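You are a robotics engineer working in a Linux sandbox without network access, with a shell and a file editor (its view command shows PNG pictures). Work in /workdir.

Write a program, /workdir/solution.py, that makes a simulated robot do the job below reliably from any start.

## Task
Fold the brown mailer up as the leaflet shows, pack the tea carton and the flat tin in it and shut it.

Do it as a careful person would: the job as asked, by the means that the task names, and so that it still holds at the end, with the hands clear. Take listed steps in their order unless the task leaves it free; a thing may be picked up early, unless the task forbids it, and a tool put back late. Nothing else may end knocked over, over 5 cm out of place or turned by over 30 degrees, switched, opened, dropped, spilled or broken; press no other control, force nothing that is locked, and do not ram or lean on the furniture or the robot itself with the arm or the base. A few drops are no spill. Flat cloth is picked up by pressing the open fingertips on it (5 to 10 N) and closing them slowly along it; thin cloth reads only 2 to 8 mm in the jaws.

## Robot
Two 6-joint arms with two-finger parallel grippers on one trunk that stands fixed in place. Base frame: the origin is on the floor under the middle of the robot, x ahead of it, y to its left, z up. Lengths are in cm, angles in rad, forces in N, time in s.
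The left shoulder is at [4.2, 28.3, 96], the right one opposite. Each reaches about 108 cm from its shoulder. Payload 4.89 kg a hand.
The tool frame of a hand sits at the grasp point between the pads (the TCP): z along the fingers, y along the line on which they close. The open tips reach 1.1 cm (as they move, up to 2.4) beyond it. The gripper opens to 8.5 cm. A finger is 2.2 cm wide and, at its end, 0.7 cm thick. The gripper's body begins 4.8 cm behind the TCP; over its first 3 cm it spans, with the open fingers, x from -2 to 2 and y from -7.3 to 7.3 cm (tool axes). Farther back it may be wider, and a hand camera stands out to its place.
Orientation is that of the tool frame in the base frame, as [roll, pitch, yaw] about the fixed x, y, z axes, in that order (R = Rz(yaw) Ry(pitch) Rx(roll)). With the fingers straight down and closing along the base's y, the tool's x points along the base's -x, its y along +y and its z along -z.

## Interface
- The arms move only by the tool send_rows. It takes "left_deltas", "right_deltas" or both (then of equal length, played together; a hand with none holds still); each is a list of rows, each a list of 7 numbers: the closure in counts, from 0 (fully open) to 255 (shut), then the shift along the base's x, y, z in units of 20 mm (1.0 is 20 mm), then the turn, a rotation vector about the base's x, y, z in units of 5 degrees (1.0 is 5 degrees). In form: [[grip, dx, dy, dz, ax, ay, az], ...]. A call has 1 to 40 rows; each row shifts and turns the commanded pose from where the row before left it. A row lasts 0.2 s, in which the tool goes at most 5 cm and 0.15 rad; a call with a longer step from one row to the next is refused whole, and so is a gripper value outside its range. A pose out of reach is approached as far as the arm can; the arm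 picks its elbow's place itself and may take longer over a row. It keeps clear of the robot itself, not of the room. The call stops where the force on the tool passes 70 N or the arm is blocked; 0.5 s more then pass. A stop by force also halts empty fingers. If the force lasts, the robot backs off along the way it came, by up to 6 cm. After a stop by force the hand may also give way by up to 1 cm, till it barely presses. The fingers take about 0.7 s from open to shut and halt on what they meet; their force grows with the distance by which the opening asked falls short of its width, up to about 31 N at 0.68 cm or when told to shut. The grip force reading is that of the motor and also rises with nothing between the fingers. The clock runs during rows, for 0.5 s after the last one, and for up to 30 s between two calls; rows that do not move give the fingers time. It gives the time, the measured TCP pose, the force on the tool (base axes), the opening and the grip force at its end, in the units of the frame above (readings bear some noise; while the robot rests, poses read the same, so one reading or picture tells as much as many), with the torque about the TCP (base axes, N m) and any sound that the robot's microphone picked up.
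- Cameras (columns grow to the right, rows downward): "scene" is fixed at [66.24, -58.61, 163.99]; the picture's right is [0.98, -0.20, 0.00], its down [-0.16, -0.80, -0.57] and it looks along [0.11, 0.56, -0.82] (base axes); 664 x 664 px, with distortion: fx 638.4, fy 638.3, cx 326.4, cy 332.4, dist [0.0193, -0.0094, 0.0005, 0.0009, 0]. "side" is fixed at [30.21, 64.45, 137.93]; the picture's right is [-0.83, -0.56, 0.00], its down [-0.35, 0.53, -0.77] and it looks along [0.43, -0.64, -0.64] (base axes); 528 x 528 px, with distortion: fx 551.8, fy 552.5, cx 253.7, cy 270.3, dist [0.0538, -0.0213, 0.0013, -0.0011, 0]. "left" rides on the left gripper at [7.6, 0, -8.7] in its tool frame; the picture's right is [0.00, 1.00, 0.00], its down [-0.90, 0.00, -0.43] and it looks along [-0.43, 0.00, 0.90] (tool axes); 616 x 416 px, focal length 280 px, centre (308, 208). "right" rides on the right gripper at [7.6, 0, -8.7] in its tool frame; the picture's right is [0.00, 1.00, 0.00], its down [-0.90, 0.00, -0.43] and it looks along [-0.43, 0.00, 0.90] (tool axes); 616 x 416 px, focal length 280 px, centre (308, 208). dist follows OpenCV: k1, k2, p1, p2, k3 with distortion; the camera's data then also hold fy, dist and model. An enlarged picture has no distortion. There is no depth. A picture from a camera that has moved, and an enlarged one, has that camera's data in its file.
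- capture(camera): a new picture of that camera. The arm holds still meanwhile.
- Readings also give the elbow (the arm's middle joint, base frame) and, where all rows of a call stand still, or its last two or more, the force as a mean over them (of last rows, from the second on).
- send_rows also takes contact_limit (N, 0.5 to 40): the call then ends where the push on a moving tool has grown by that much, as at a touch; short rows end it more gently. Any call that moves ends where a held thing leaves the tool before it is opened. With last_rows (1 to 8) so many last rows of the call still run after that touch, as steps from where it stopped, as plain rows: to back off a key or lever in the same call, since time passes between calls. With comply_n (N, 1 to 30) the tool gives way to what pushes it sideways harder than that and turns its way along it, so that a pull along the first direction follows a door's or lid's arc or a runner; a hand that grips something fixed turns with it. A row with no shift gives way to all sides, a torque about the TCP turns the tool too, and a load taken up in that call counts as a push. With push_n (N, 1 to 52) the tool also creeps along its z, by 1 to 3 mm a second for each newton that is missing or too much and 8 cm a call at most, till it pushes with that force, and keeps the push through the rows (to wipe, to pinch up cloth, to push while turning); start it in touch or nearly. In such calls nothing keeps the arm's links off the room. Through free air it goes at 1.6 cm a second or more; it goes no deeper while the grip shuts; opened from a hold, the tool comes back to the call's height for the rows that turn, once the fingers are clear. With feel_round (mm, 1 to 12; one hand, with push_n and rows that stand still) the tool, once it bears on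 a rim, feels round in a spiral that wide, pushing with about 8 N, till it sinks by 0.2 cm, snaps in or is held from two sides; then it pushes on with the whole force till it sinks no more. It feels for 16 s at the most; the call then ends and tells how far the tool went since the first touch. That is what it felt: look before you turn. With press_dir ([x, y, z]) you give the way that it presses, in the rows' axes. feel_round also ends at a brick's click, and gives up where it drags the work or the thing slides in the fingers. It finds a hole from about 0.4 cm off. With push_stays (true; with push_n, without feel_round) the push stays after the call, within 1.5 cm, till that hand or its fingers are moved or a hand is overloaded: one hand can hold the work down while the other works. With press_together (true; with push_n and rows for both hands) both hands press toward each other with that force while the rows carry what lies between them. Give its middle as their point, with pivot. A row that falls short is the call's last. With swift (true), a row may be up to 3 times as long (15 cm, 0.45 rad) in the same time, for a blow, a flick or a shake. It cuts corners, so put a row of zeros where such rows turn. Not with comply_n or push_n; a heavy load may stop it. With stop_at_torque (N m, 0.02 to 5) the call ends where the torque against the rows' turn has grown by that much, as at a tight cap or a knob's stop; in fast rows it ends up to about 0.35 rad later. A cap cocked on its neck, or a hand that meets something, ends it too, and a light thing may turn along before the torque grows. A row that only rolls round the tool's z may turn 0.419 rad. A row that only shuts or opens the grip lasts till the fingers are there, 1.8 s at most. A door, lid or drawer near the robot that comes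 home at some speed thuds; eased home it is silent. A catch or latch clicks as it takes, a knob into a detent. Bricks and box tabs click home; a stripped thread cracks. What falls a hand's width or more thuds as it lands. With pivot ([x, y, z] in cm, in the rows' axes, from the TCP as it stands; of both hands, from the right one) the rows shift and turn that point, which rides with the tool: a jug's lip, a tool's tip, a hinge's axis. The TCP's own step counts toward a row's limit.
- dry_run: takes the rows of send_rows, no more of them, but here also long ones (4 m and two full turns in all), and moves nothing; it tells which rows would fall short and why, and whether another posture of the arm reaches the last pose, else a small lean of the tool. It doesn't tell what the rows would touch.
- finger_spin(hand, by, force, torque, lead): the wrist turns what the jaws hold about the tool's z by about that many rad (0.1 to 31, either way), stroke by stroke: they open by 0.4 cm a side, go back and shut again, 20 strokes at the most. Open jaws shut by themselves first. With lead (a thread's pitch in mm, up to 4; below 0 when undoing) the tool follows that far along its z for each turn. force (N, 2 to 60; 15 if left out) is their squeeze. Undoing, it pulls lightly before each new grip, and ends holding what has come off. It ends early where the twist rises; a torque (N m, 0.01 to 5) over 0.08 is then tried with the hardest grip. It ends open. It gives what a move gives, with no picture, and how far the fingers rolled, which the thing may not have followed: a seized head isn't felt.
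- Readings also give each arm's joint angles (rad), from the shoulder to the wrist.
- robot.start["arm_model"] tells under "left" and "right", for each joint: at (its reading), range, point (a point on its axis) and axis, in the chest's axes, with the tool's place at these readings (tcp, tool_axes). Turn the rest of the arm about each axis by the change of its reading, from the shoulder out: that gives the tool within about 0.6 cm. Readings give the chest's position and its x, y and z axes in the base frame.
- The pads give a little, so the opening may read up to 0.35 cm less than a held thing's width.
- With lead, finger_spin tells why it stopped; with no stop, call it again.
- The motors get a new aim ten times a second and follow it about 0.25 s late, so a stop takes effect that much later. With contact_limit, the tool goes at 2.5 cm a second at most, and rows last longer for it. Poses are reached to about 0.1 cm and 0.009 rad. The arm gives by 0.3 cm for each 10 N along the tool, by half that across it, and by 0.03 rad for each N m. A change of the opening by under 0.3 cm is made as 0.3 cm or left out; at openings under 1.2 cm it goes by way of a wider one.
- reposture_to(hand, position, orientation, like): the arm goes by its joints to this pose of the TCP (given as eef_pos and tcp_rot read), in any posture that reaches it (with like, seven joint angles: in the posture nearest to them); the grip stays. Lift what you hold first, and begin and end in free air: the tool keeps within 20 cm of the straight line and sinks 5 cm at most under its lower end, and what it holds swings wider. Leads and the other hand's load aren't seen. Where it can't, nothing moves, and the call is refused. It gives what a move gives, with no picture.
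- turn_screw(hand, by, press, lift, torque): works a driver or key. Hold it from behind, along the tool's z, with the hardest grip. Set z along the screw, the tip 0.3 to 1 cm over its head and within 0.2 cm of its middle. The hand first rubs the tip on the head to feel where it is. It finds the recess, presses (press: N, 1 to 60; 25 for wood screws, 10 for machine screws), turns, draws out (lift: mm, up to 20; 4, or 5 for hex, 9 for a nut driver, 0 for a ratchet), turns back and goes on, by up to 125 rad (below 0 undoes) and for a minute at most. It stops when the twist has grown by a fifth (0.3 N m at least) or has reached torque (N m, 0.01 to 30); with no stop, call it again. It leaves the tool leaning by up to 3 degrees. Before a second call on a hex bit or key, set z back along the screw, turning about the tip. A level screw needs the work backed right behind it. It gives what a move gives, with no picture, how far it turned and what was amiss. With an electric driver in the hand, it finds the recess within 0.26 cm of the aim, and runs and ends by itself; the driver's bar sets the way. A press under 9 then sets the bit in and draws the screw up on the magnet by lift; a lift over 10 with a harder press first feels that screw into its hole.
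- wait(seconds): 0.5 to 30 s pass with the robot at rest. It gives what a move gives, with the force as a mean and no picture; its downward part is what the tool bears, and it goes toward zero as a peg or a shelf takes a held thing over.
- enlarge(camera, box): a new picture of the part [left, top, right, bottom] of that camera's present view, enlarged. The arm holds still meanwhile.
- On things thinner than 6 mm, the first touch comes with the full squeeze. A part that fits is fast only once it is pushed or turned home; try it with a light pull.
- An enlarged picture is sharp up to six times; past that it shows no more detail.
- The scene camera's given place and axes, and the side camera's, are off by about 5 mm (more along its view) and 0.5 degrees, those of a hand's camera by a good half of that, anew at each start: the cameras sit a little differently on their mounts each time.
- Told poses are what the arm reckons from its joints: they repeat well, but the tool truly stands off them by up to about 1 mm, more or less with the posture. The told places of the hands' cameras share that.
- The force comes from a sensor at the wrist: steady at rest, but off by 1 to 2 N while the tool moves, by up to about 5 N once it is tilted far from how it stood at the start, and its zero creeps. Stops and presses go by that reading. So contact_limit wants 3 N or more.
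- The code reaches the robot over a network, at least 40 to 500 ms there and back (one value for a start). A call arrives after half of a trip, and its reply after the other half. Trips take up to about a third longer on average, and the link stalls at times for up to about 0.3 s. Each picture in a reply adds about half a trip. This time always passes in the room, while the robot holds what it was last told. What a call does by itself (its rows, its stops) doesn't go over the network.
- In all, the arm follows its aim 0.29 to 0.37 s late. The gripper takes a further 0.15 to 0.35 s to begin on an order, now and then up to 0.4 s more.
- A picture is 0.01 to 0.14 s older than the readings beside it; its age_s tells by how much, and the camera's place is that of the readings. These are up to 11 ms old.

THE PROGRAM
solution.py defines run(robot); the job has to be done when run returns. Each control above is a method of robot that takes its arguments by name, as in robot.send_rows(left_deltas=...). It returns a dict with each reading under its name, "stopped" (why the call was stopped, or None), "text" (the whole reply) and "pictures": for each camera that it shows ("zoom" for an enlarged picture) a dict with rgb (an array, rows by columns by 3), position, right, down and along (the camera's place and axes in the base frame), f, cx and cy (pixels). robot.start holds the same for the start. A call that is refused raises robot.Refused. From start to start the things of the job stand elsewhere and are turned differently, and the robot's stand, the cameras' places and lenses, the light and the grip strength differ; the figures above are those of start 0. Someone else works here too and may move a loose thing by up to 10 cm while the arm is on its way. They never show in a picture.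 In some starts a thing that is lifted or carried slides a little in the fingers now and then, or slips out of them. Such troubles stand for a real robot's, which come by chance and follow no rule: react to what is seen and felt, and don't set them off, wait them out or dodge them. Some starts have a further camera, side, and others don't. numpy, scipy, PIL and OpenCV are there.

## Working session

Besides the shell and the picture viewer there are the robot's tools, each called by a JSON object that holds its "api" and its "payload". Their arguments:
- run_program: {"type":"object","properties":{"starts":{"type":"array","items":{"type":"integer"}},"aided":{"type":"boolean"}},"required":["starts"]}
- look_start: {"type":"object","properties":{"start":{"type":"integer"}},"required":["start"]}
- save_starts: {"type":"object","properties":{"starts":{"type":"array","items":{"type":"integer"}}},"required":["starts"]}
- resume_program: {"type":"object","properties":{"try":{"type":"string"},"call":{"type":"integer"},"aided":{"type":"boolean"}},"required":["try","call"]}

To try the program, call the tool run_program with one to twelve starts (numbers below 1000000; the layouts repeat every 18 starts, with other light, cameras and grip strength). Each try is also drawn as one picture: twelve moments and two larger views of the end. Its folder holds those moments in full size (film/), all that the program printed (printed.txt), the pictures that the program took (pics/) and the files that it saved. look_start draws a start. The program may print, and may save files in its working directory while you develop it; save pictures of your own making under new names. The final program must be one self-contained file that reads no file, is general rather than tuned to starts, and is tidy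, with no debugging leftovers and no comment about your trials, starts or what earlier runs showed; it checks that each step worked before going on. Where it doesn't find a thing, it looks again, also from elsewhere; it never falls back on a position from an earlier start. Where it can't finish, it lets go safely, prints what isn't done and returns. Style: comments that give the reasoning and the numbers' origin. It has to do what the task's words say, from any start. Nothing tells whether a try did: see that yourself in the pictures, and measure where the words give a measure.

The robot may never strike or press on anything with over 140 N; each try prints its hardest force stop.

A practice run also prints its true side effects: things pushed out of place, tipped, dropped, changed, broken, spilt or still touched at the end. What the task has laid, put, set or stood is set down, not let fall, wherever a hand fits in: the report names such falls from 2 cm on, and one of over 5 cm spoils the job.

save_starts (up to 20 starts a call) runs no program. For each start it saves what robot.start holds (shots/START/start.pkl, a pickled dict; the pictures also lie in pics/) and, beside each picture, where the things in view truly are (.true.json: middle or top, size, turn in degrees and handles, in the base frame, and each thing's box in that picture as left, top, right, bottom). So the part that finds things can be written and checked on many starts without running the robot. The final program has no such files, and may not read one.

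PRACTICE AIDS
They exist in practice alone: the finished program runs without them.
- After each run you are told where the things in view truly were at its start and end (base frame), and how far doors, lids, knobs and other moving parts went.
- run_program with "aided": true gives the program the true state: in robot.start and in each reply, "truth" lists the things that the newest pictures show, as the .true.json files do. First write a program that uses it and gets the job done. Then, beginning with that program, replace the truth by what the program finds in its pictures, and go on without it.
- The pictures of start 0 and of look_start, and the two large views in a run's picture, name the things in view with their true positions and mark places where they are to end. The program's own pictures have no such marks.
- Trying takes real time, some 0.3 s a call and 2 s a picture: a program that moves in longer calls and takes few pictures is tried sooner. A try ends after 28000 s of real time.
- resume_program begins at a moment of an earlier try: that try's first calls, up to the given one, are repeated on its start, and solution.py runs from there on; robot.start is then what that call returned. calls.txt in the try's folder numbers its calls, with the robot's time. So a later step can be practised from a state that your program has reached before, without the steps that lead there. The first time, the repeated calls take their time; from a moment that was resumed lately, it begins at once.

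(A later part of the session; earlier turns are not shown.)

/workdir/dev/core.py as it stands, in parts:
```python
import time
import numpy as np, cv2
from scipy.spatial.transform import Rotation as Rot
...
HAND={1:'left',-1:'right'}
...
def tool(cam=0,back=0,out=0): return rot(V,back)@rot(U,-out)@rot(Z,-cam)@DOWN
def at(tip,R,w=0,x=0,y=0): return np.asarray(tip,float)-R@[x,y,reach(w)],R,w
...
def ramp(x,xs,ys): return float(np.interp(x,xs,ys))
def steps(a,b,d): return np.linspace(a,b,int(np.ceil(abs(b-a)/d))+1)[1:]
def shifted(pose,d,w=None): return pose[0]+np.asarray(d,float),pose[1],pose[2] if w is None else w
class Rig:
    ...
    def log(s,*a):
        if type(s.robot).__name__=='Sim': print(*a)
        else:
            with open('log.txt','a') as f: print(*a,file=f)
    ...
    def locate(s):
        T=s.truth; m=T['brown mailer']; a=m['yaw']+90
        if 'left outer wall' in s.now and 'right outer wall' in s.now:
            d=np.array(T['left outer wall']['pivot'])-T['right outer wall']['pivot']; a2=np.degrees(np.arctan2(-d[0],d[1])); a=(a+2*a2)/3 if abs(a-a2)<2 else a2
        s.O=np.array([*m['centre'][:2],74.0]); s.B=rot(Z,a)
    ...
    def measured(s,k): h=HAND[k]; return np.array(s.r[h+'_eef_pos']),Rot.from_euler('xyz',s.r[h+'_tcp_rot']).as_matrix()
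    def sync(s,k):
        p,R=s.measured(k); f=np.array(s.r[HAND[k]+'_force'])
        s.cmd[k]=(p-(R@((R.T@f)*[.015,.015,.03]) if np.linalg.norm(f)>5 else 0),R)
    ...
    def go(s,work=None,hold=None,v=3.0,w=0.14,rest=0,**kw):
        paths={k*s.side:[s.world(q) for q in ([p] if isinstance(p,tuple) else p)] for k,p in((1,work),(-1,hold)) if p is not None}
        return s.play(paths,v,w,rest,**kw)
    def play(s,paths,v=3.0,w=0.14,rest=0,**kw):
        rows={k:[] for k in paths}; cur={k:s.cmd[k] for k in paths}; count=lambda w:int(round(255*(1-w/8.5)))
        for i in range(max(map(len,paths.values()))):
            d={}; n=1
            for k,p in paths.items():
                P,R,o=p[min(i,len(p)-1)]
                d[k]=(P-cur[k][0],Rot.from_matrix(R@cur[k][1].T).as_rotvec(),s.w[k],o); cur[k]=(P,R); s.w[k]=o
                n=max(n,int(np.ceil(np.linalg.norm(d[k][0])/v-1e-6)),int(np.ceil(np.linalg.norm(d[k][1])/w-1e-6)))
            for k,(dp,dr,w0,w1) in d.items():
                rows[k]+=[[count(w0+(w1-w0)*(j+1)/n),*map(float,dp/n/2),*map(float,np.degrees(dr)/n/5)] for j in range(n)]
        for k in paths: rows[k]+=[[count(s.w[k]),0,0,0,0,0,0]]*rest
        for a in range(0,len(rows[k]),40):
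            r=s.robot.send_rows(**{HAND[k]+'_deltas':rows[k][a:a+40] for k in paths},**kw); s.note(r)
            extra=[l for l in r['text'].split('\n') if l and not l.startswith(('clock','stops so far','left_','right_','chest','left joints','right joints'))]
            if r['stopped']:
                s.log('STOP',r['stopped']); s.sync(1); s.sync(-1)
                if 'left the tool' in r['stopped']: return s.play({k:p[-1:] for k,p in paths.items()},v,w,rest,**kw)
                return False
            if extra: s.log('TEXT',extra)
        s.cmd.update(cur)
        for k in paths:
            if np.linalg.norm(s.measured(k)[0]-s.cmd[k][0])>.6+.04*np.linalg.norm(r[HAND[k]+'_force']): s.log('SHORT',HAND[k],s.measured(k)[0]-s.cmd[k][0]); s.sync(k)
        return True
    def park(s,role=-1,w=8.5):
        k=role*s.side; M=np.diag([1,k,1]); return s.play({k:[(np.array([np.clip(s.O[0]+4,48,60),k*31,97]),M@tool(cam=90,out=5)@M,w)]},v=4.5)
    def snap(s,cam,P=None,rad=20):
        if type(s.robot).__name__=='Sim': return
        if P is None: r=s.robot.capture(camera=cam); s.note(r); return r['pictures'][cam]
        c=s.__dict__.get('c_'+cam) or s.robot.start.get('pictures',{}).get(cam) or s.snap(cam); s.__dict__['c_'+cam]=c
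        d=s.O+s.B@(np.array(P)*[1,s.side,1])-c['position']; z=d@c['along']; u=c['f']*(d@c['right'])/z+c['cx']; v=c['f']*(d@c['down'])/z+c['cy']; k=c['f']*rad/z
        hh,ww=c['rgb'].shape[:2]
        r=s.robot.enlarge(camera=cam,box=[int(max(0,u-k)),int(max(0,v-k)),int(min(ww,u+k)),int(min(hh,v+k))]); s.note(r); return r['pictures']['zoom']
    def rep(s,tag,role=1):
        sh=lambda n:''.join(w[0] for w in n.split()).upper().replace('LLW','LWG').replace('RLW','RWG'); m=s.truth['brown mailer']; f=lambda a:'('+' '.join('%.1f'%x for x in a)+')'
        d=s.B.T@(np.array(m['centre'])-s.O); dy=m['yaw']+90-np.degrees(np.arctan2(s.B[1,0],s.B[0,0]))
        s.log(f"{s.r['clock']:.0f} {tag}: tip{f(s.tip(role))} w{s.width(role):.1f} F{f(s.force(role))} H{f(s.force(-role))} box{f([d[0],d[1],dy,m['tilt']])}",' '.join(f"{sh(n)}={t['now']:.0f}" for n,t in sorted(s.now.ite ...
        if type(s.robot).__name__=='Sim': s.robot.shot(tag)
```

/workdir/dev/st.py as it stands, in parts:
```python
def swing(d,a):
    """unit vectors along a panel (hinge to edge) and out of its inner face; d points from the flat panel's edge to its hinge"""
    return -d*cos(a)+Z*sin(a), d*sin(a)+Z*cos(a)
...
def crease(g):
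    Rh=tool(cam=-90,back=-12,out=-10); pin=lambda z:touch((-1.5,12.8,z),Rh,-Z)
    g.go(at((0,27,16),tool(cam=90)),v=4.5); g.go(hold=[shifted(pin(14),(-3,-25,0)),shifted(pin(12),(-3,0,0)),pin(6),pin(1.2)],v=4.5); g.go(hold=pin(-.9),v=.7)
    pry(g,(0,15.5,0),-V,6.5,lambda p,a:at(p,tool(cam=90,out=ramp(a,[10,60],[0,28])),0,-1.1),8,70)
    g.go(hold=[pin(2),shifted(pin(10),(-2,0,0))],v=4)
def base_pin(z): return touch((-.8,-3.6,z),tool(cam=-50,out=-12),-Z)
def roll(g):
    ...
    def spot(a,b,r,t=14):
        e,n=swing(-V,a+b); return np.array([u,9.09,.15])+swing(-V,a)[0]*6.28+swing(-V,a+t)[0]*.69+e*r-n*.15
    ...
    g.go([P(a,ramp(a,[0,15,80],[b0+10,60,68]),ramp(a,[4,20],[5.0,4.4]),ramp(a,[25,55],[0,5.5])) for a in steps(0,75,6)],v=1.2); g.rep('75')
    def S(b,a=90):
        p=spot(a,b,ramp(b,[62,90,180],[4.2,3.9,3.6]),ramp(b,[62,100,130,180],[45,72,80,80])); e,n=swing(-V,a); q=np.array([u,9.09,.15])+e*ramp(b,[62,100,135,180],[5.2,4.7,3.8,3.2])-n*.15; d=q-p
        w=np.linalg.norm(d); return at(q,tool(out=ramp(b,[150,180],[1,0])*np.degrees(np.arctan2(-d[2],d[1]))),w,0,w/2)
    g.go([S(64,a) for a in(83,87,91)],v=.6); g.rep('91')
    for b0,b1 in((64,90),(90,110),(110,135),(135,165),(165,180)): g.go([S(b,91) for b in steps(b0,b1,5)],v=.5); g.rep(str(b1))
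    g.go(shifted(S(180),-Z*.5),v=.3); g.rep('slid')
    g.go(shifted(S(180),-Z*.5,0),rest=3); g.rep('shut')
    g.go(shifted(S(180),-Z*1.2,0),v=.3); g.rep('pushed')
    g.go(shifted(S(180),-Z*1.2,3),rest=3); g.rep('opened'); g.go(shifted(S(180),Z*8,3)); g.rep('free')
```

View /workdir/runs/016_start0/film.png

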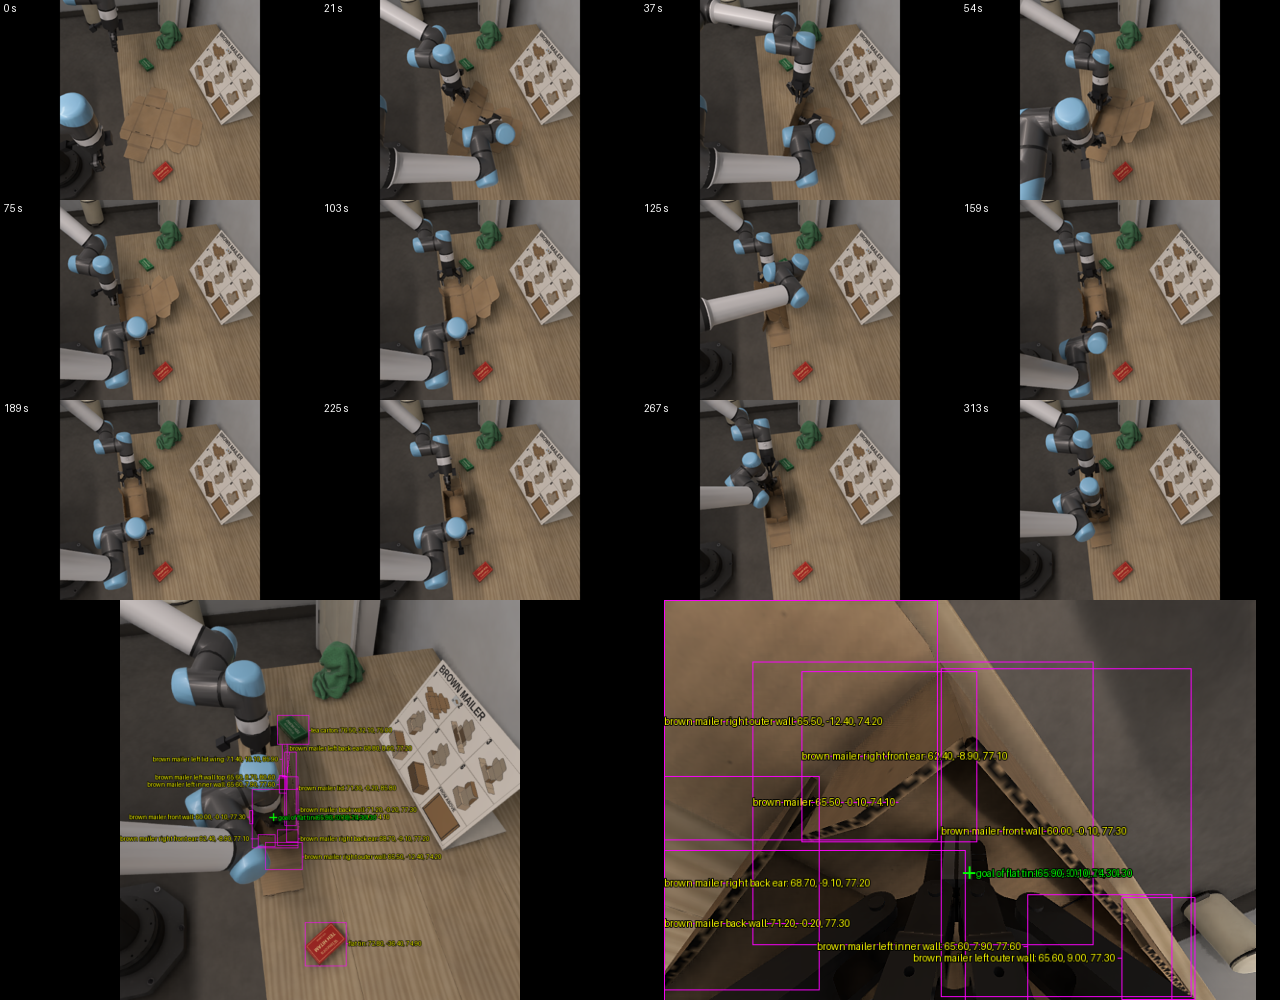

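```bash
cd /workdir/dev; ls out/*.st; python - <<'E'
s=open('st.py').read()
i=s.index("    def S(b,a=90):")
s=s[:i]+'''    def S(b,a=90):
        p=spot(a,b,ramp(b,[62,90,130,160],[4.2,3.9,3.9,5.0]),ramp(b,[62,100,130],[45,75,97])); e,n=swing(-V,a); q=np.array([u,9.09,.15])+e*ramp(b,[62,100,130,160],[5.2,4.7,3.6,1.45])-n*.15; d=q-p
        w=np.linalg.norm(d); return at(q,tool(out=np.degrees(np.arctan2(-d[2],d[1]))),w,0,w/2)
    g.go([S(64,a) for a in(83,87,91)],v=.6); g.rep('91')
    for b0,b1 in((64,90),(90,110),(110,135),(135,160)): g.go([S(b,91) for b in steps(b0,b1,5)],v=.5); g.rep(str(b1))
    tabs(g,u)
def tabs(g,u=-.5,up=.3):
    def T(w,z,shut=False): p=at((u,9.2,z),tool(),w,0,w/2); return shifted(p,0,0) if shut else p
    w0=g.w[g.side]
    for w in steps(w0,1.3,.4): g.go(T(w,1.6+up*(w0-w)/(w0-1.3)),rest=1); g.rep(f'w {w:.1f}')
    g.go(T(1.0,1.6+up,1),rest=3); g.rep('shut')
    g.go(T(1.0,1.6-.3,1),v=.3); g.rep('pushed')
    g.go(T(1.0,1.6,1),v=.3)
    g.go(shifted(T(1.0,1.6),0,3),rest=3); g.rep('opened'); g.go(shifted(T(1.0,10),0,3)); g.rep('free')
'''
open('st.py','w').write(s)
E
F='s/ H\([^)]*\)//; s/box\([^)]*\)//'
python go.py st.py 'g.side=1; crease(g)' n=16 from=b16 to=cr16 ang="{'front wall':(90,160),'back wall':(89,160)}" | sed -E "$F"
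python go.py st.py 'roll(g)' n=16 from=cr16 card=1.0 con=1 view='0,5,10,(0,7,5)' to=c16 | sed -E "$F"
```

```text
out/a0.st
out/a11.st
out/a16.st
out/b11.st
out/b16.st
out/c16.st
out/pre.st
  !! ARMS t=173.7 ('near cam cam', np.float64(1.5))
175 pry fz=6.4 z=-0.00 k=0.36: tip(0.0 23.0 0.0) w0.0 F(0.5 10.0 0.2)  BW=90 FW=90 LBE=87 LFE=91 RBE=87 RFE=89
180    top: tip(-0.0 18.6 5.2) w0.0 F(-0.4 1.7 -0.2)  BW=90 FW=89 LBE=87 LFE=91 LIW=13 LWT=56 RBE=87 RFE=89
183    set: tip(-0.0 23.5 3.8) w0.0 F(0.0 0.0 -0.0)  BW=90 FW=89 LBE=87 LFE=91 LIW=3 LWT=27 RBE=87 RFE=89
real 6 s, sim 184 s, max force 38
191 under: tip(-0.5 21.8 0.8) w0.0 F(-0.2 0.9 0.4)  BW=92 FW=88 LBE=87 LFE=90 LIW=3 LWT=25 RBE=87 RFE=89
      {base-rightbp: 38.3, left_inner_wall-leftbf: 0.9}
195 75: tip(-0.5 9.7 7.4) w5.4 F(-0.5 0.9 1.9)  BW=92 FW=88 LBE=89 LFE=90 LIW=13 LOW=73 LWT=55 RBE=87 RFE=89
      {base-rightbp: 38.3}
197 91: tip(-0.5 7.0 7.1) w5.5 F(-0.1 2.1 1.2)  BW=91 FW=88 LBE=90 LFE=90 LIW=11 LOW=90 LWT=52 RBE=87 RFE=89
      {base-rightbp: 38.3, left_front_ear-left_outer_wall: 0.4, left_back_ear-left_outer_wall: 1.3, leftap-left_outer_wall: 1.0}
199 90: tip(-0.5 6.8 6.0) w5.0 F(0.0 1.5 4.0)  BW=92 FW=88 LBE=90 LFE=91 LIW=14 LOW=90 LWT=74 RBE=87 RFE=89
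      {base-rightbp: 38.3, left_back_ear-left_outer_wall: 1.0, leftap-left_outer_wall: 2.7}
200 110: tip(-0.5 6.9 5.0) w4.6 F(0.1 1.9 3.7)  BW=92 FW=88 LBE=90 LFE=91 LIW=14 LOW=90 LWT=94 RBE=87 RFE=89
      {base-rightbp: 38.3, left_front_ear-left_outer_wall: 0.3, left_back_ear-left_outer_wall: 1.3, leftap-left_outer_wall: 2.2}
  !! ARMS t=200.0 ('near link cam', np.float64(1.5))
201 135: tip(-0.5 7.3 3.6) w3.8 F(0.1 1.8 5.0)  BW=92 FW=88 LBE=90 LFE=90 LIW=31 LOW=91 LWT=103 RBE=87 RFE=89
      {base-rightbp: 38.3, left_front_ear-left_outer_wall: 1.8, left_wall_top-left_front_ear: 1.6, left_back_ear-left_outer_wall: 2.3, left_wall_top-left_back_ear: 7.2, leftap-left_outer_wall: 2.8}
203 160: tip(-0.5 7.9 1.7) w2.6 F(0.1 1.5 3.7)  BW=92 FW=88 LBE=90 LFE=90 LIW=58 LOW=90 LWT=103 RBE=87 RFE=89
      {base-rightbp: 38.3, left_front_ear-left_outer_wall: 0.8, left_wall_top-left_front_ear: 0.3, left_back_ear-left_outer_wall: 1.1, left_wall_top-left_back_ear: 4.2, leftap-left_outer_wall: 3.2}
204 w 2.3: tip(-0.5 8.0 1.7) w2.5 F(-0.0 -1.3 1.9)  BW=92 FW=88 LBE=90 LFE=90 LIW=60 LOW=90 LWT=102 RBE=87 RFE=89
      {base-left_inner_wall: 9.2, base-rightbp: 38.3, left_wall_top-left_back_ear: 2.6, leftap-left_outer_wall: 9.6}
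205 w 2.0: tip(-0.5 8.1 1.8) w2.3 F(-0.1 -2.5 -0.6)  BW=92 FW=88 LBE=89 LFE=89 LIW=65 LOW=89 LWT=100 RBE=87 RFE=89
      {base-left_inner_wall: 11.5, base-rightbp: 38.3, left_back_ear-left_inner_wall: 2.7, leftap-left_outer_wall: 13.8}
206 w 1.6: tip(-0.5 8.3 1.8) w2.0 F(-0.3 -3.4 -2.7)  BW=91 FW=88 LBE=89 LFE=89 LIW=75 LOW=89 LWT=93 RBE=87 RFE=89
      {base-left_inner_wall: 11.9, base-rightbp: 38.3, left_front_ear-left_inner_wall: 0.4, left_back_ear-left_inner_wall: 2.7, leftap-left_outer_wall: 16.9}
206 w 1.3: tip(-0.5 8.5 1.8) w1.6 F(-0.4 -3.2 -4.8)  BW=91 FW=88 LBE=89 LFE=89 LIW=86 LOW=89 LWT=86 RBE=87 RFE=89
      {base-left_inner_wall: 11.8, base-rightbp: 38.4, left_front_ear-left_inner_wall: 0.6, left_back_ear-left_inner_wall: 2.6, leftap-left_outer_wall: 16.3}
208 shut: tip(-0.5 8.8 1.8) w0.9 F(-0.3 2.4 -2.9)  BW=91 FW=88 LBE=89 LFE=89 LIW=97 LOW=90 LWT=84 RBE=87 RFE=89
      {base-left_inner_wall: 12.7, base-rightbp: 38.3, left_front_ear-left_outer_wall: 0.5, left_front_ear-left_inner_wall: 3.5, left_back_ear-left_outer_wall: 0.7, left_back_ear-left_inner_wall: 4.3, leftap-left_outer_wall: 33.4}
209 pushed: tip(-0.5 8.8 1.8) w0.9 F(0.1 2.2 17.0)  BW=91 FW=88 LBE=89 LFE=89 LIW=97 LOW=90 LWT=84 RBE=87 RFE=89
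      {base-left_inner_wall: 13.3, base-rightbp: 38.2, left_front_ear-left_outer_wall: 0.5, left_front_ear-left_inner_wall: 3.6, left_back_ear-left_outer_wall: 0.7, left_back_ear-left_inner_wall: 4.5, leftap-left_outer_wall: 33.4}
211 opened: tip(-0.5 8.7 1.7) w2.9 F(0.0 0.0 -0.0)  BW=91 FW=88 LBE=89 LFE=89 LIW=92 LOW=90 LWT=87 RBE=87 RFE=89
      {base-left_inner_wall: 1.5, base-rightbp: 38.3, left_back_ear-left_inner_wall: 1.9}
212 free: tip(-0.5 8.7 10.1) w2.9 F(0.0 0.0 -0.0)  BW=91 FW=88 LBE=89 LFE=89 LIW=92 LOW=90 LWT=87 RBE=87 RFE=89
      {base-left_inner_wall: 1.5, base-rightbp: 38.3, left_back_ear-left_inner_wall: 1.8}
real 15 s, sim 212 s, max force 39
```

```bash
cd /workdir/dev; cat >> st.py <<'E'
def other(g):
    g.go(hold=[base_pin(2),base_pin(9),shifted(base_pin(13),(0,-6,0))],v=4); g.side*=-1
E
F='s/ H\([^)]*\)//; s/box\([^)]*\)//'
python go.py st.py 'other(g); crease(g); g.locate(); roll(g); g.go(hold=[base_pin(2),base_pin(12)]); g.rep("end")' n=16 from=c16 card=.8 con=1 view='0,15,18,(0,0,8)' to=d16 px=300 cols=6| sed -E "$F"
```

```text
  !! ARMS t=224.3 ('near cam cam', np.float64(1.2))
225 pry fz=7.3 z=0.03 k=0.36: tip(0.0 23.0 0.0) w0.0 F(0.4 8.3 -0.1)  BW=92 FW=88 LBE=89 LFE=89 LIW=91 LOW=90 LWT=88 RBE=87 RFE=89
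      {base-left_inner_wall: 1.4, left_back_ear-left_inner_wall: 1.7, leftbp-right_outer_wall: 37.8}
231    top: tip(0.0 18.7 5.2) w0.0 F(0.3 1.4 -0.9)  BW=91 FW=88 LBE=89 LFE=89 LIW=91 LOW=90 LWT=88 RBE=87 RFE=89 RIW=12 RWT=57
      {base-left_inner_wall: 1.4, left_back_ear-left_inner_wall: 1.7, leftbp-right_outer_wall: 37.7}
233    set: tip(-0.0 23.5 3.9) w0.0 F(0.0 -0.0 -0.0)  BW=91 FW=88 LBE=89 LFE=89 LIW=91 LOW=90 LWT=88 RBE=87 RFE=89 RWT=25
      {base-left_inner_wall: 1.4, left_back_ear-left_inner_wall: 1.6, leftbp-right_outer_wall: 44.1}
242 under: tip(-0.5 21.9 0.7) w0.0 F(0.0 -0.0 -0.0)  BW=91 FW=88 LBE=89 LFE=89 LIW=91 LOW=90 LWT=88 RBE=87 RFE=89 RIW=2 RWT=26
      {base-left_inner_wall: 1.4, base-leftap: 38.4, left_back_ear-left_inner_wall: 1.6}
246 75: tip(-0.5 9.7 7.4) w5.4 F(-0.5 0.9 2.0)  BW=92 FW=88 LBE=89 LFE=89 LIW=91 LOW=90 LWT=88 RBE=89 RFE=89 RIW=12 ROW=73 RWT=56
      {base-left_inner_wall: 1.3, base-leftap: 38.4, left_back_ear-left_inner_wall: 1.6}
247 91: tip(-0.5 7.0 7.1) w5.5 F(-0.2 1.2 1.4)  BW=92 FW=88 LBE=89 LFE=89 LIW=91 LOW=90 LWT=88 RBE=90 RFE=90 RIW=10 ROW=90 RWT=53
      {base-left_inner_wall: 1.4, base-leftap: 38.4, left_back_ear-left_inner_wall: 1.6, right_back_ear-right_outer_wall: 0.5}
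249 90: tip(-0.5 6.9 6.0) w5.0 F(-0.0 0.7 3.5)  BW=92 FW=88 LBE=89 LFE=89 LIW=91 LOW=90 LWT=88 RBE=90 RFE=90 RIW=13 ROW=90 RWT=75
      {base-left_inner_wall: 1.4, base-leftap: 38.4, left_back_ear-left_inner_wall: 1.6, rightbp-right_outer_wall: 1.7}
250 110: tip(-0.5 7.0 4.9) w4.6 F(0.0 1.0 3.1)  BW=92 FW=88 LBE=89 LFE=89 LIW=91 LOW=90 LWT=88 RBE=90 RFE=90 RIW=13 ROW=90 RWT=95
      {base-left_inner_wall: 1.4, base-leftap: 38.4, right_front_ear-right_outer_wall: 0.4, left_back_ear-left_inner_wall: 1.6, right_back_ear-right_outer_wall: 0.5, rightbp-right_outer_wall: 1.1}
  !! ARMS t=250.6 ('near cam link', np.float64(1.4))
252 135: tip(-0.5 7.3 3.6) w3.8 F(0.1 0.6 4.3)  BW=92 FW=88 LBE=89 LFE=89 LIW=91 LOW=90 LWT=88 RBE=90 RFE=90 RIW=31 ROW=91 RWT=103
      {base-left_inner_wall: 1.4, base-leftap: 38.4, right_front_ear-right_outer_wall: 2.0, right_wall_top-right_front_ear: 1.5, left_back_ear-left_inner_wall: 1.6, right_back_ear-right_outer_wall: 2.5, right_wall_top-right_back_ear: 7.2, rightbp-right_outer_wall: 1.7}
253 160: tip(-0.5 7.9 1.7) w2.6 F(0.0 0.3 3.0)  BW=92 FW=88 LBE=89 LFE=89 LIW=91 LOW=90 LWT=88 RBE=90 RFE=90 RIW=58 ROW=90 RWT=103
      {base-left_inner_wall: 1.3, base-leftap: 38.4, right_front_ear-right_outer_wall: 0.6, left_back_ear-left_inner_wall: 1.6, right_back_ear-right_outer_wall: 0.9, right_wall_top-right_back_ear: 4.3, rightbp-right_outer_wall: 2.0}
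254 w 2.3: tip(-0.5 8.0 1.7) w2.4 F(-0.1 -1.7 1.4)  BW=92 FW=88 LBE=89 LFE=89 LIW=91 LOW=90 LWT=88 RBE=89 RFE=89 RIW=61 ROW=90 RWT=102
      {base-left_inner_wall: 1.5, base-right_inner_wall: 6.9, base-leftap: 38.4, left_back_ear-left_inner_wall: 1.6, right_wall_top-right_back_ear: 3.0, rightbp-right_outer_wall: 7.0}
255 w 2.0: tip(-0.5 8.2 1.7) w2.2 F(-0.2 -3.2 -0.9)  BW=92 FW=88 LBE=89 LFE=89 LIW=91 LOW=90 LWT=88 RBE=89 RFE=89 RIW=67 ROW=89 RWT=98
      {base-left_inner_wall: 1.5, base-right_inner_wall: 12.4, base-leftap: 38.4, right_front_ear-right_inner_wall: 0.7, left_back_ear-left_inner_wall: 1.9, right_back_ear-right_inner_wall: 3.3, rightbp-right_outer_wall: 10.8}
256 w 1.6: tip(-0.5 8.4 1.7) w1.9 F(-0.3 -2.9 -3.1)  BW=92 FW=88 LBE=89 LFE=89 LIW=91 LOW=90 LWT=88 RBE=89 RFE=89 RIW=79 ROW=89 RWT=90
      {base-left_inner_wall: 1.5, base-right_inner_wall: 12.5, base-leftap: 38.4, right_front_ear-right_inner_wall: 0.6, left_back_ear-left_inner_wall: 1.9, right_back_ear-right_outer_wall: 0.3, right_back_ear-right_inner_wall: 3.0, rightbp-right_outer_wall: 13.9}
257 w 1.3: tip(-0.5 8.6 1.7) w1.5 F(-0.3 -1.6 -5.4)  BW=92 FW=88 LBE=89 LFE=89 LIW=91 LOW=90 LWT=88 RBE=89 RFE=89 RIW=91 ROW=89 RWT=84
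      {base-left_inner_wall: 1.5, base-right_inner_wall: 9.5, base-leftap: 38.4, right_front_ear-right_inner_wall: 0.5, left_back_ear-left_inner_wall: 1.9, right_back_ear-right_inner_wall: 2.6, rightbp-right_outer_wall: 11.4}
258 shut: tip(-0.5 8.8 1.8) w0.9 F(-0.3 0.9 -4.0)  BW=92 FW=88 LBE=89 LFE=89 LIW=91 LOW=90 LWT=88 RBE=89 RFE=89 RIW=97 ROW=90 RWT=84
      {base-left_inner_wall: 1.4, base-right_inner_wall: 13.1, base-leftap: 38.4, right_front_ear-right_outer_wall: 0.5, right_front_ear-right_inner_wall: 3.8, left_back_ear-left_inner_wall: 1.7, right_back_ear-right_outer_wall: 0.8, right_back_ear-right_inner_wall: 7.9, rightbp-right_outer_wall: 32.2}
259 pushed: tip(-0.5 8.8 1.8) w0.9 F(0.0 0.8 15.9)  BW=92 FW=88 LBE=89 LFE=89 LIW=91 LOW=90 LWT=88 RBE=89 RFE=89 RIW=97 ROW=90 RWT=84
      {base-left_inner_wall: 1.4, base-right_inner_wall: 14.2, base-leftap: 38.3, right_front_ear-right_outer_wall: 0.4, right_front_ear-right_inner_wall: 4.1, left_back_ear-left_inner_wall: 1.8, right_back_ear-right_outer_wall: 0.6, right_back_ear-right_inner_wall: 5.1, rightbp-right_outer_wall: 33.8}
261 opened: tip(-0.5 8.8 1.6) w2.9 F(0.0 -0.0 -0.0)  BW=92 FW=88 LBE=89 LFE=89 LIW=91 LOW=90 LWT=88 RBE=89 RFE=89 RIW=91 ROW=90 RWT=88
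      {base-left_inner_wall: 1.3, base-right_inner_wall: 1.3, base-leftap: 38.3, left_back_ear-left_inner_wall: 1.8, right_back_ear-right_inner_wall: 1.8}
262 free: tip(-0.5 8.8 10.0) w2.9 F(0.0 -0.0 -0.0)  BW=92 FW=88 LBE=89 LFE=89 LIW=90 LOW=90 LWT=88 RBE=89 RFE=89 RIW=91 ROW=90 RWT=88
      {base-left_inner_wall: 2.0, base-right_inner_wall: 1.3, base-leftap: 38.3, left_front_ear-left_inner_wall: 0.3, left_back_ear-left_inner_wall: 1.9, right_back_ear-right_inner_wall: 1.8}
264 end: tip(-0.5 8.8 10.0) w2.9 F(0.0 -0.0 -0.0)  BW=92 FW=88 LBE=89 LFE=89 LIW=91 LOW=90 LWT=88 RBE=89 RFE=89 RIW=91 ROW=90 RWT=88
      {base-left_inner_wall: 1.3, base-right_inner_wall: 1.3, left_back_ear-left_inner_wall: 1.8, right_back_ear-right_inner_wall: 1.8}
real 26 s, sim 264 s, max force 39
```

View /workdir/dev/out/a.png

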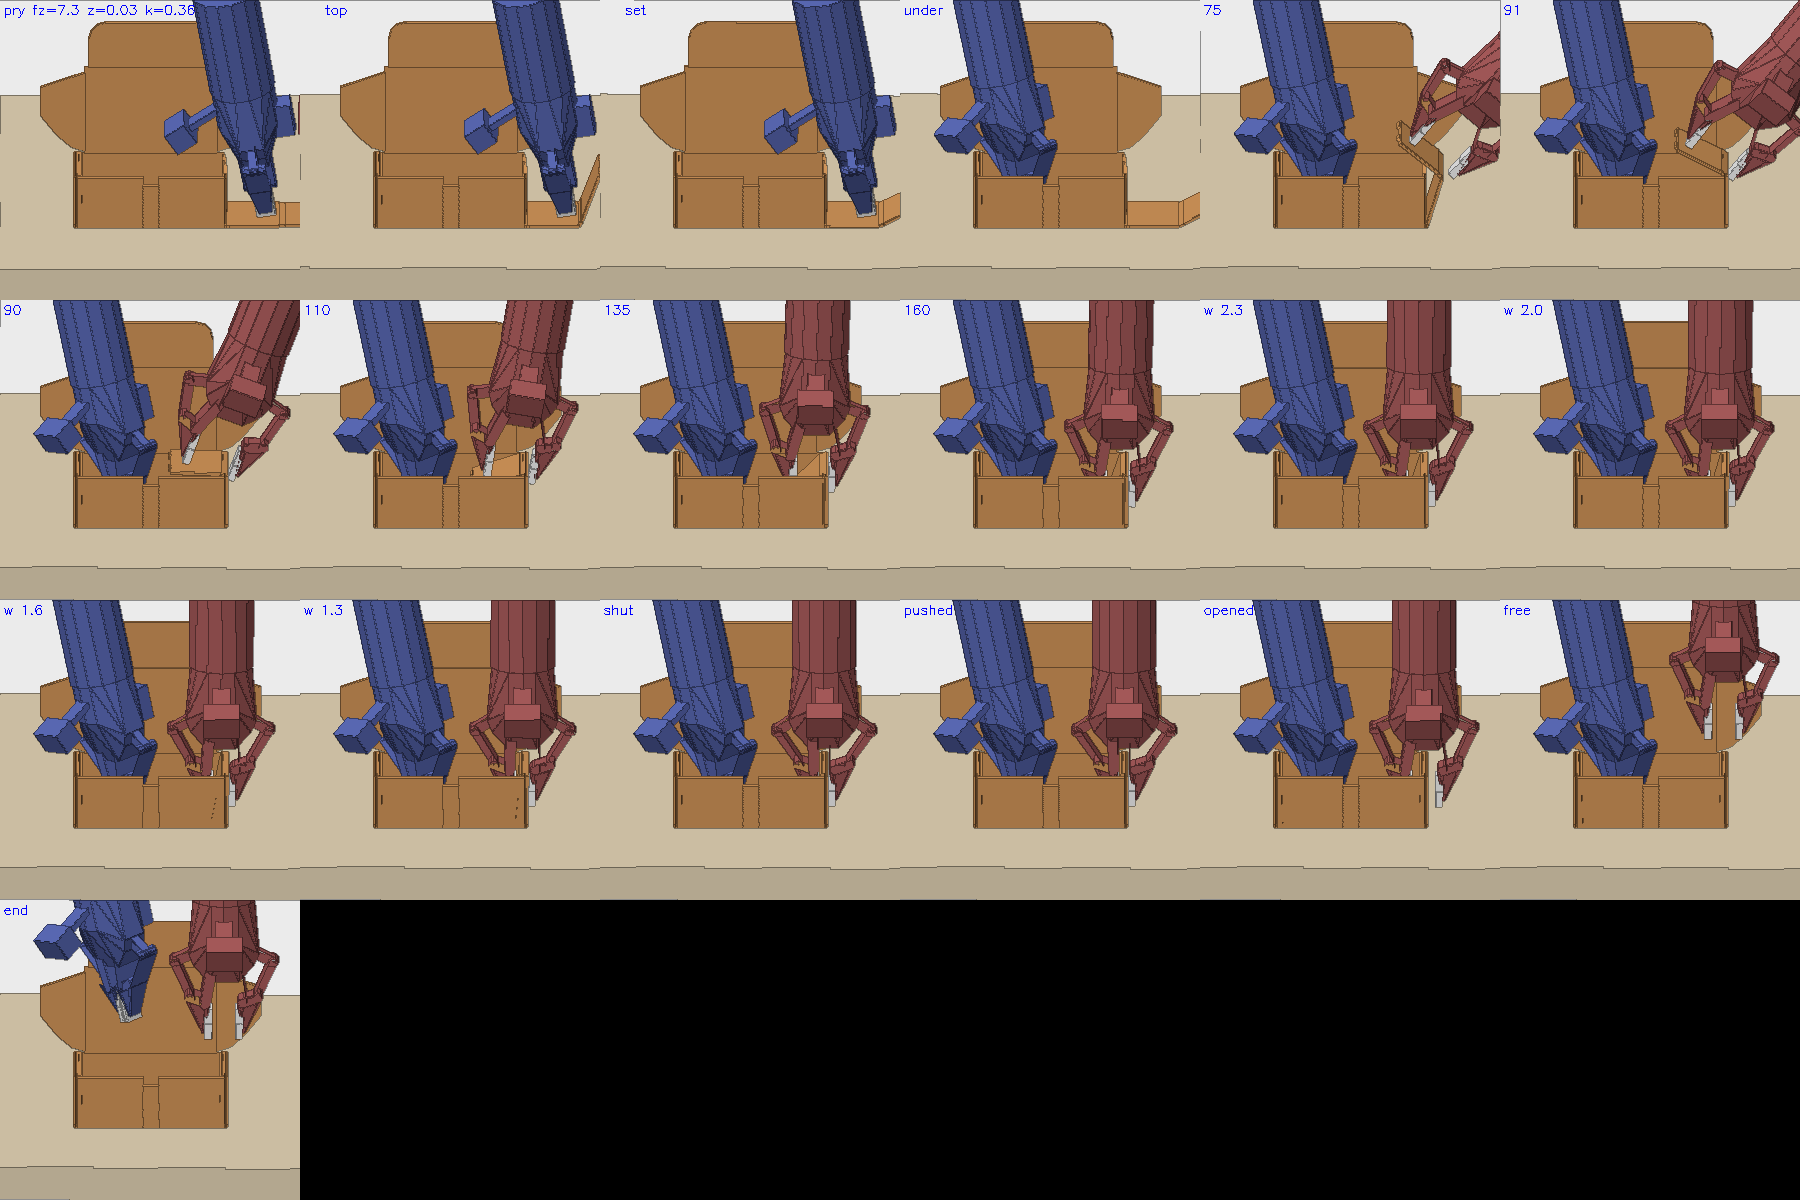

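```bash
cd /workdir/dev; python - <<'E'
s=open('core.py').read()
s=s.replace("rows={k:[] for k in paths}; cur=","rows={k:[] for k in paths}; owner=[]; cur=")
s=s.replace("            for k,(dp,dr,w0,w1) in d.items():\n","            owner+=[i]*n\n            for k,(dp,dr,w0,w1) in d.items():\n")
s=s.replace("return s.play({k:p[-1:] for k,p in paths.items()},v,w,rest,**kw)","i=owner[min(len(owner)-1,a+int(re.search(r'row (\\d+)',r['stopped'])[1])-1)]; return s.play({k:p[min(i,len(p)-1):] for k,p in paths.items()},v,w,rest,**kw)")
s=s.replace("import time\n","import time, re\n")
s=s.replace("s.log('SHORT',HAND[k],s.measured(k)[0]-s.cmd[k][0]); s.sync(k)","s.log('SHORT',HAND[k],s.measured(k)[0]-s.cmd[k][0])")
open('core.py','w').write(s)
E
cat > m2.py <<'E'
def run(robot):
    g=Rig(robot); g.side=-1
    roll(g); g.locate(); other(g); g.snap('scene',(0,0,4),16); crease(g); g.locate(); roll(g); g.go(hold=[base_pin(2),base_pin(14)]); g.park(); g.park(1); g.snap('scene',(0,0,4),16); g.rep('end')
E
cat core.py st.py m2.py > ../solution.py
```

```text
(no output)
```

{"api": "resume_program", "payload": {"try": "016_start12", "call": 92, "aided": true}}

```text
start 12: the program ran to its end; ended at 381 s after 56 calls; force stops 0; side effects: none; picture: runs/017_start12/film.png
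truly, at the start (base frame, cm): brown mailer middle [34.8, 2.5, 74.1], turned -75.0 degrees; tea carton middle [39.2, 34.6, 75.0], turned -67.0 degrees; brown mailer inside top [35.2, 2.6, 74.3], turned -75.0 degrees; flat tin middle [36.4, -29.6, 74.9], turned -66.0 degrees; brown mailer right back ear middle [45.9, -6.2, 74.1], turned to 0.0 degrees (shut 90.0, open 0.0); brown mailer right inner wall middle [39.7, -16.1, 74.1], turned to 0.0 degrees (shut 90.0, open 0.0); brown mailer right lid wing middle [54.1, -3.1, 74.1], turned to 0.0 degrees (shut 90.0, open 0.0); brown mailer right wall top middle [38.8, -12.7, 74.1], turned to 0.0 degrees (shut 90.0, open 0.0); brown mailer left lid wing middle [48.9, 16.8, 74.1], turned to 0.0 degrees (shut 90.0, open 0.0); brown mailer right outer wall middle [37.9, -9.4, 74.1], turned to -0.0 degrees (shut 90.0, open 0.0); mailer leaflet middle [75.4, 1.7, 87.3], turned -81.0 degrees; brown mailer tuck flap middle [59.4, 9.0, 74.1], turned to -0.0 degrees (shut 90.0, open 0.0); brown mailer lid middle [51.5, 6.9, 74.1], turned to -0.0 degrees (shut 90.0, open 0.0); brown mailer back wall middle [43.2, 4.7, 74.1], turned to -0.0 degrees (shut 90.0, open 0.0); brown mailer right front ear middle [29.4, -10.5, 74.1], turned to -0.0 degrees (shut 90.0, open 0.0); brown mailer left back ear middle [40.2, 15.5, 74.1], turned to 0.0 degrees (shut 90.0, open 0.0)
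truly, at the end (base frame, cm): brown mailer middle [43.7, 1.9, 74.1], turned -90.0 degrees; tea carton middle [39.2, 34.6, 75.0], turned -67.0 degrees; brown mailer inside top [44.1, 1.9, 74.3], turned -90.0 degrees; flat tin middle [36.4, -29.6, 74.9], turned -66.0 degrees; brown mailer left lid wing middle [49.4, 12.2, 85.9], turned to 0.0 degrees (shut 90.0, open 0.0); brown mailer right lid wing middle [49.4, -8.3, 85.9], turned to 0.1 degrees (shut 90.0, open 0.0); brown mailer left wall top middle [43.7, 10.7, 80.5], turned to 78.2 degrees (shut 90.0, open 0.0); brown mailer left outer wall middle [43.7, 11.0, 77.3], turned to 89.7 degrees (shut 90.0, open 0.0); brown mailer left back ear middle [46.9, 10.7, 77.2], turned to 89.5 degrees (shut 90.0, open 0.0); brown mailer left inner wall middle [43.7, 10.3, 77.5], turned to 101.0 degrees (shut 90.0, open 0.0); brown mailer tuck flap middle [49.3, 1.9, 94.0], turned to 0.8 degrees (shut 90.0, open 0.0); brown mailer left front ear middle [40.6, 10.7, 77.2], turned to 89.5 degrees (shut 90.0, open 0.0); brown mailer right wall top middle [43.7, -6.8, 80.5], turned to 79.3 degrees (shut 90.0, open 0.0); brown mailer right outer wall middle [43.7, -7.1, 77.3], turned to 89.6 degrees (shut 90.0, open 0.0); brown mailer lid middle [49.4, 1.9, 85.8], turned to 1.0 degrees (shut 90.0, open 0.0); brown mailer right back ear middle [46.9, -6.8, 77.2], turned to 89.5 degrees (shut 90.0, open 0.0)
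truly, parts that move: brown mailer right back ear turns from 90 (shut) to 0 (open) degrees: 0 at the start, -36.4 to 152.8 on the way, 89.5 at the end; brown mailer right inner wall turns from 90 (shut) to 0 (open) degrees: 0 at the start, 0 to 109.9 on the way, 99.9 at the end; brown mailer right lid wing turns from 90 (shut) to 0 (open) degrees: 0 at the start, 0 to 0.1 on the way, 0.1 at the end; brown mailer right wall top turns from 90 (shut) to 0 (open) degrees: 0 at the start, -0.5 to 99.5 on the way, 79.3 at the end; brown mailer left lid wing turns from 90 (shut) to 0 (open) degrees: 0 at the start, 0 to 0.1 on the way, 0 at the end; brown mailer right outer wall turns from 90 (shut) to 0 (open) degrees: -0 at the start, -0 to 90.4 on the way, 89.6 at the end; brown mailer tuck flap turns from 90 (shut) to 0 (open) degrees: -0 at the start, -0 to 0.8 on the way, 0.8 at the end; brown mailer lid turns from 90 (shut) to 0 (open) degrees: -0 at the start, -0.4 to 6.7 on the way, 1 at the end
```

```bash
cd /workdir; sed -E 's/ H\([^)]*\)//; s/ (R|L)(BE|FE)=(8[0-9]|90)//g; s/box\([^)]*\)//' runs/017_start12/log.txt; ls runs/017_start12/pics
```

```text
270 under: tip(-0.5 21.4 1.5) w0.0 F(-1.0 2.2 0.2)  BW=90 FW=90 RIW=10 RWT=25
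275 75: tip(-0.6 9.7 7.3) w5.6 F(-1.7 2.1 0.5)  BW=90 FW=89 RIW=20 ROW=69 RWT=56
276 91: tip(-0.5 7.0 7.1) w5.6 F(-2.1 1.8 0.7)  BW=90 FW=89 RIW=17 ROW=90 RWT=48
279 90: tip(-0.5 6.9 5.9) w4.9 F(-0.5 2.0 2.0)  BW=90 FW=89 RIW=20 ROW=90 RWT=68
281 110: tip(-0.5 6.9 4.9) w4.6 F(-0.3 1.8 2.6)  BW=90 FW=89 RIW=20 ROW=90 RWT=88
STOP stopped in row 5 (right hand): the held thing left the tool; the commanded pose is now the measured one
284 135: tip(-0.5 7.3 3.5) w3.8 F(-1.8 -0.2 2.9)  BW=90 FW=89 RIW=33 ROW=90 RWT=100
287 160: tip(-0.5 7.9 1.7) w2.7 F(0.4 -0.9 3.0)  BW=90 FW=89 RIW=59 ROW=90 RWT=99
289 w 2.3: tip(-0.5 8.0 1.7) w2.6 F(-0.5 -0.1 0.6)  BW=90 FW=89 RIW=61 ROW=90 RWT=99
291 w 2.0: tip(-0.5 8.2 1.8) w2.4 F(-0.1 -2.6 0.7)  BW=90 FW=89 RIW=66 ROW=89 RWT=96
292 w 1.6: tip(-0.5 8.3 1.9) w2.2 F(-0.5 -2.8 0.4)  BW=90 FW=89 RIW=78 ROW=89 RWT=87
294 w 1.3: tip(-0.5 8.6 1.9) w1.6 F(0.2 1.1 0.4)  BW=90 FW=89 RIW=97 ROW=89 RWT=75
297 shut: tip(-0.5 8.7 1.9) w0.9 F(0.3 1.3 0.8)  BW=90 FW=89 RIW=110 ROW=90 RWT=70
298 pushed: tip(-0.5 8.7 1.9) w0.9 F(-3.4 3.2 16.1)  BW=90 FW=89 RIW=109 ROW=90 RWT=71
302 opened: tip(-0.5 8.7 2.0) w3.0 F(-0.2 0.6 0.9)  BW=90 FW=89 RIW=102 ROW=90 RWT=77
304 free: tip(-0.5 8.7 10.1) w3.0 F(-0.2 0.5 1.1)  BW=90 FW=89 RIW=102 ROW=90 RWT=78
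321 pry fz=5.3 z=-0.04 k=0.36: tip(-0.0 23.2 -0.0) w0.0 F(1.2 16.8 3.4)  BW=90 FW=89 RIW=101 RWT=79
329    top: tip(-0.0 18.6 5.1) w0.0 F(0.3 1.8 1.0)  BW=90 FW=89 LIW=22 LWT=49 RIW=100 RWT=79
332    set: tip(-0.0 23.5 3.8) w0.0 F(-0.1 -0.3 0.2)  BW=90 FW=89 LIW=9 LWT=25 RIW=100 RWT=79
342 under: tip(-0.5 21.4 1.4) w0.0 F(-0.3 0.1 0.7)  BW=90 FW=89 LIW=9 LWT=25 RIW=100 ROW=90 RWT=79
347 75: tip(-0.5 9.6 7.3) w5.5 F(0.3 1.0 3.2)  BW=89 FW=89 LIW=19 LOW=71 LWT=54 RIW=100 ROW=90 RWT=79
349 91: tip(-0.5 7.0 7.0) w5.5 F(-0.3 1.5 2.1)  BW=89 FW=89 LIW=16 LOW=90 LWT=48 RIW=100 ROW=90 RWT=79
351 90: tip(-0.5 6.8 5.9) w5.1 F(1.1 1.0 3.2)  BW=89 FW=89 LIW=20 LOW=90 LWT=69 RIW=100 ROW=90 RWT=79
352 110: tip(-0.4 7.0 4.9) w4.5 F(-0.2 2.7 4.0)  BW=89 FW=89 LIW=20 LOW=90 LWT=89 RIW=100 ROW=90 RWT=79
354 135: tip(-0.5 7.3 3.5) w3.8 F(0.4 2.0 5.0)  BW=89 FW=89 LIW=33 LOW=90 LWT=100 RIW=100 ROW=90 RWT=79
STOP stopped in row 5 (left hand): the held thing left the tool; the commanded pose is now the measured one
358 160: tip(-0.5 7.9 1.6) w2.7 F(0.6 -0.2 -0.2)  BW=89 FW=89 LIW=59 LOW=90 LWT=99 RIW=100 ROW=90 RWT=79
359 w 2.3: tip(-0.4 8.0 1.7) w2.6 F(-0.5 -0.8 0.6)  BW=89 FW=89 LIW=61 LOW=90 LWT=99 RIW=100 ROW=90 RWT=79
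361 w 2.0: tip(-0.4 8.1 1.7) w2.4 F(0.4 -2.5 -0.2)  BW=89 FW=89 LIW=68 LOW=89 LWT=94 RIW=100 ROW=90 RWT=79
363 w 1.6: tip(-0.5 8.3 1.8) w2.1 F(0.9 -2.9 -0.6)  BW=89 FW=89 LIW=80 LOW=89 LWT=86 RIW=100 ROW=90 RWT=79
365 w 1.3: tip(-0.5 8.6 1.9) w1.6 F(0.6 0.1 -0.7)  BW=89 FW=89 LIW=98 LOW=89 LWT=74 RIW=100 ROW=90 RWT=79
366 shut: tip(-0.5 8.7 1.9) w0.9 F(0.5 -0.5 -0.8)  BW=89 FW=89 LIW=109 LOW=90 LWT=71 RIW=100 ROW=90 RWT=79
368 pushed: tip(-0.5 8.7 1.9) w0.9 F(-3.1 1.9 17.5)  BW=89 FW=89 LIW=109 LOW=90 LWT=72 RIW=100 ROW=90 RWT=79
372 opened: tip(-0.5 8.7 1.9) w3.0 F(0.7 -0.5 -0.3)  BW=89 FW=89 LIW=102 LOW=90 LWT=78 RIW=100 ROW=90 RWT=79
373 free: tip(-0.5 8.7 10.1) w3.0 F(0.3 -0.5 -0.3)  BW=89 FW=89 LIW=101 LOW=90 LWT=78 RIW=100 ROW=90 RWT=79
381 end: tip(4.3 28.9 22.0) w8.5 F(0.4 -0.3 0.0)  LIW=101 LOW=90 LWT=78 ROW=90 RWT=79
147_scene.json
147_scene.png
148_zoom.json
148_zoom.png
186_zoom.json
186_zoom.png
```

View /workdir/runs/017_start12/pics/186_zoom.png

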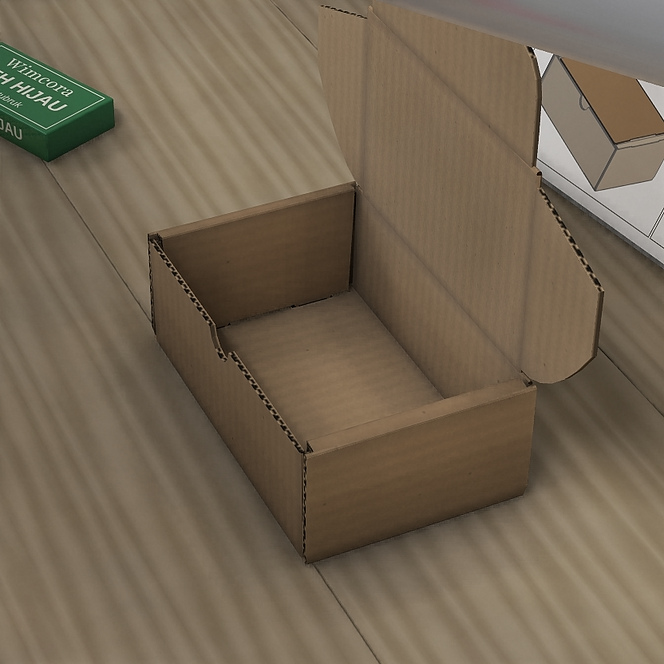

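```bash
cd /workdir/dev; cat >> st.py <<'E'
def seat(g):
    P=lambda z:at((0,8.65,z),tool())
    g.go(P(9),rest=2); g.go(P(6.9),v=1)
    for z in(6.5,6.2,5.9,5.6): g.go(P(z),v=.2,rest=1); g.rep(f'seat {z}')
    g.go(P(10)); g.rep('off')
E
cat > m2.py <<'E'
def run(robot):
    g=Rig(robot); g.side=-1
    sr=robot.send_rows
    def send(**k):
        r=sr(**k); g.log('   RAW',[l for l in r['text'].split('\n') if not l.startswith(('left','right','chest'))],[x for x in r if not x.startswith(('left','right','chest'))]); return r
    robot.send_rows=send
    roll(g); g.locate()
    g.go(hold=[base_pin(2),base_pin(9)]); g.go(hold=at((0,-1,9),tool(cam=-90,out=-20),8.5)); 
    g.snap('left'); g.robot.enlarge(camera='left',box=[200,100,420,260])
    seat(g); g.snap('left'); g.robot.enlarge(camera='left',box=[200,100,420,260])
E
cat core.py st.py m2.py > ../solution.py
```

```text
(no output)
```

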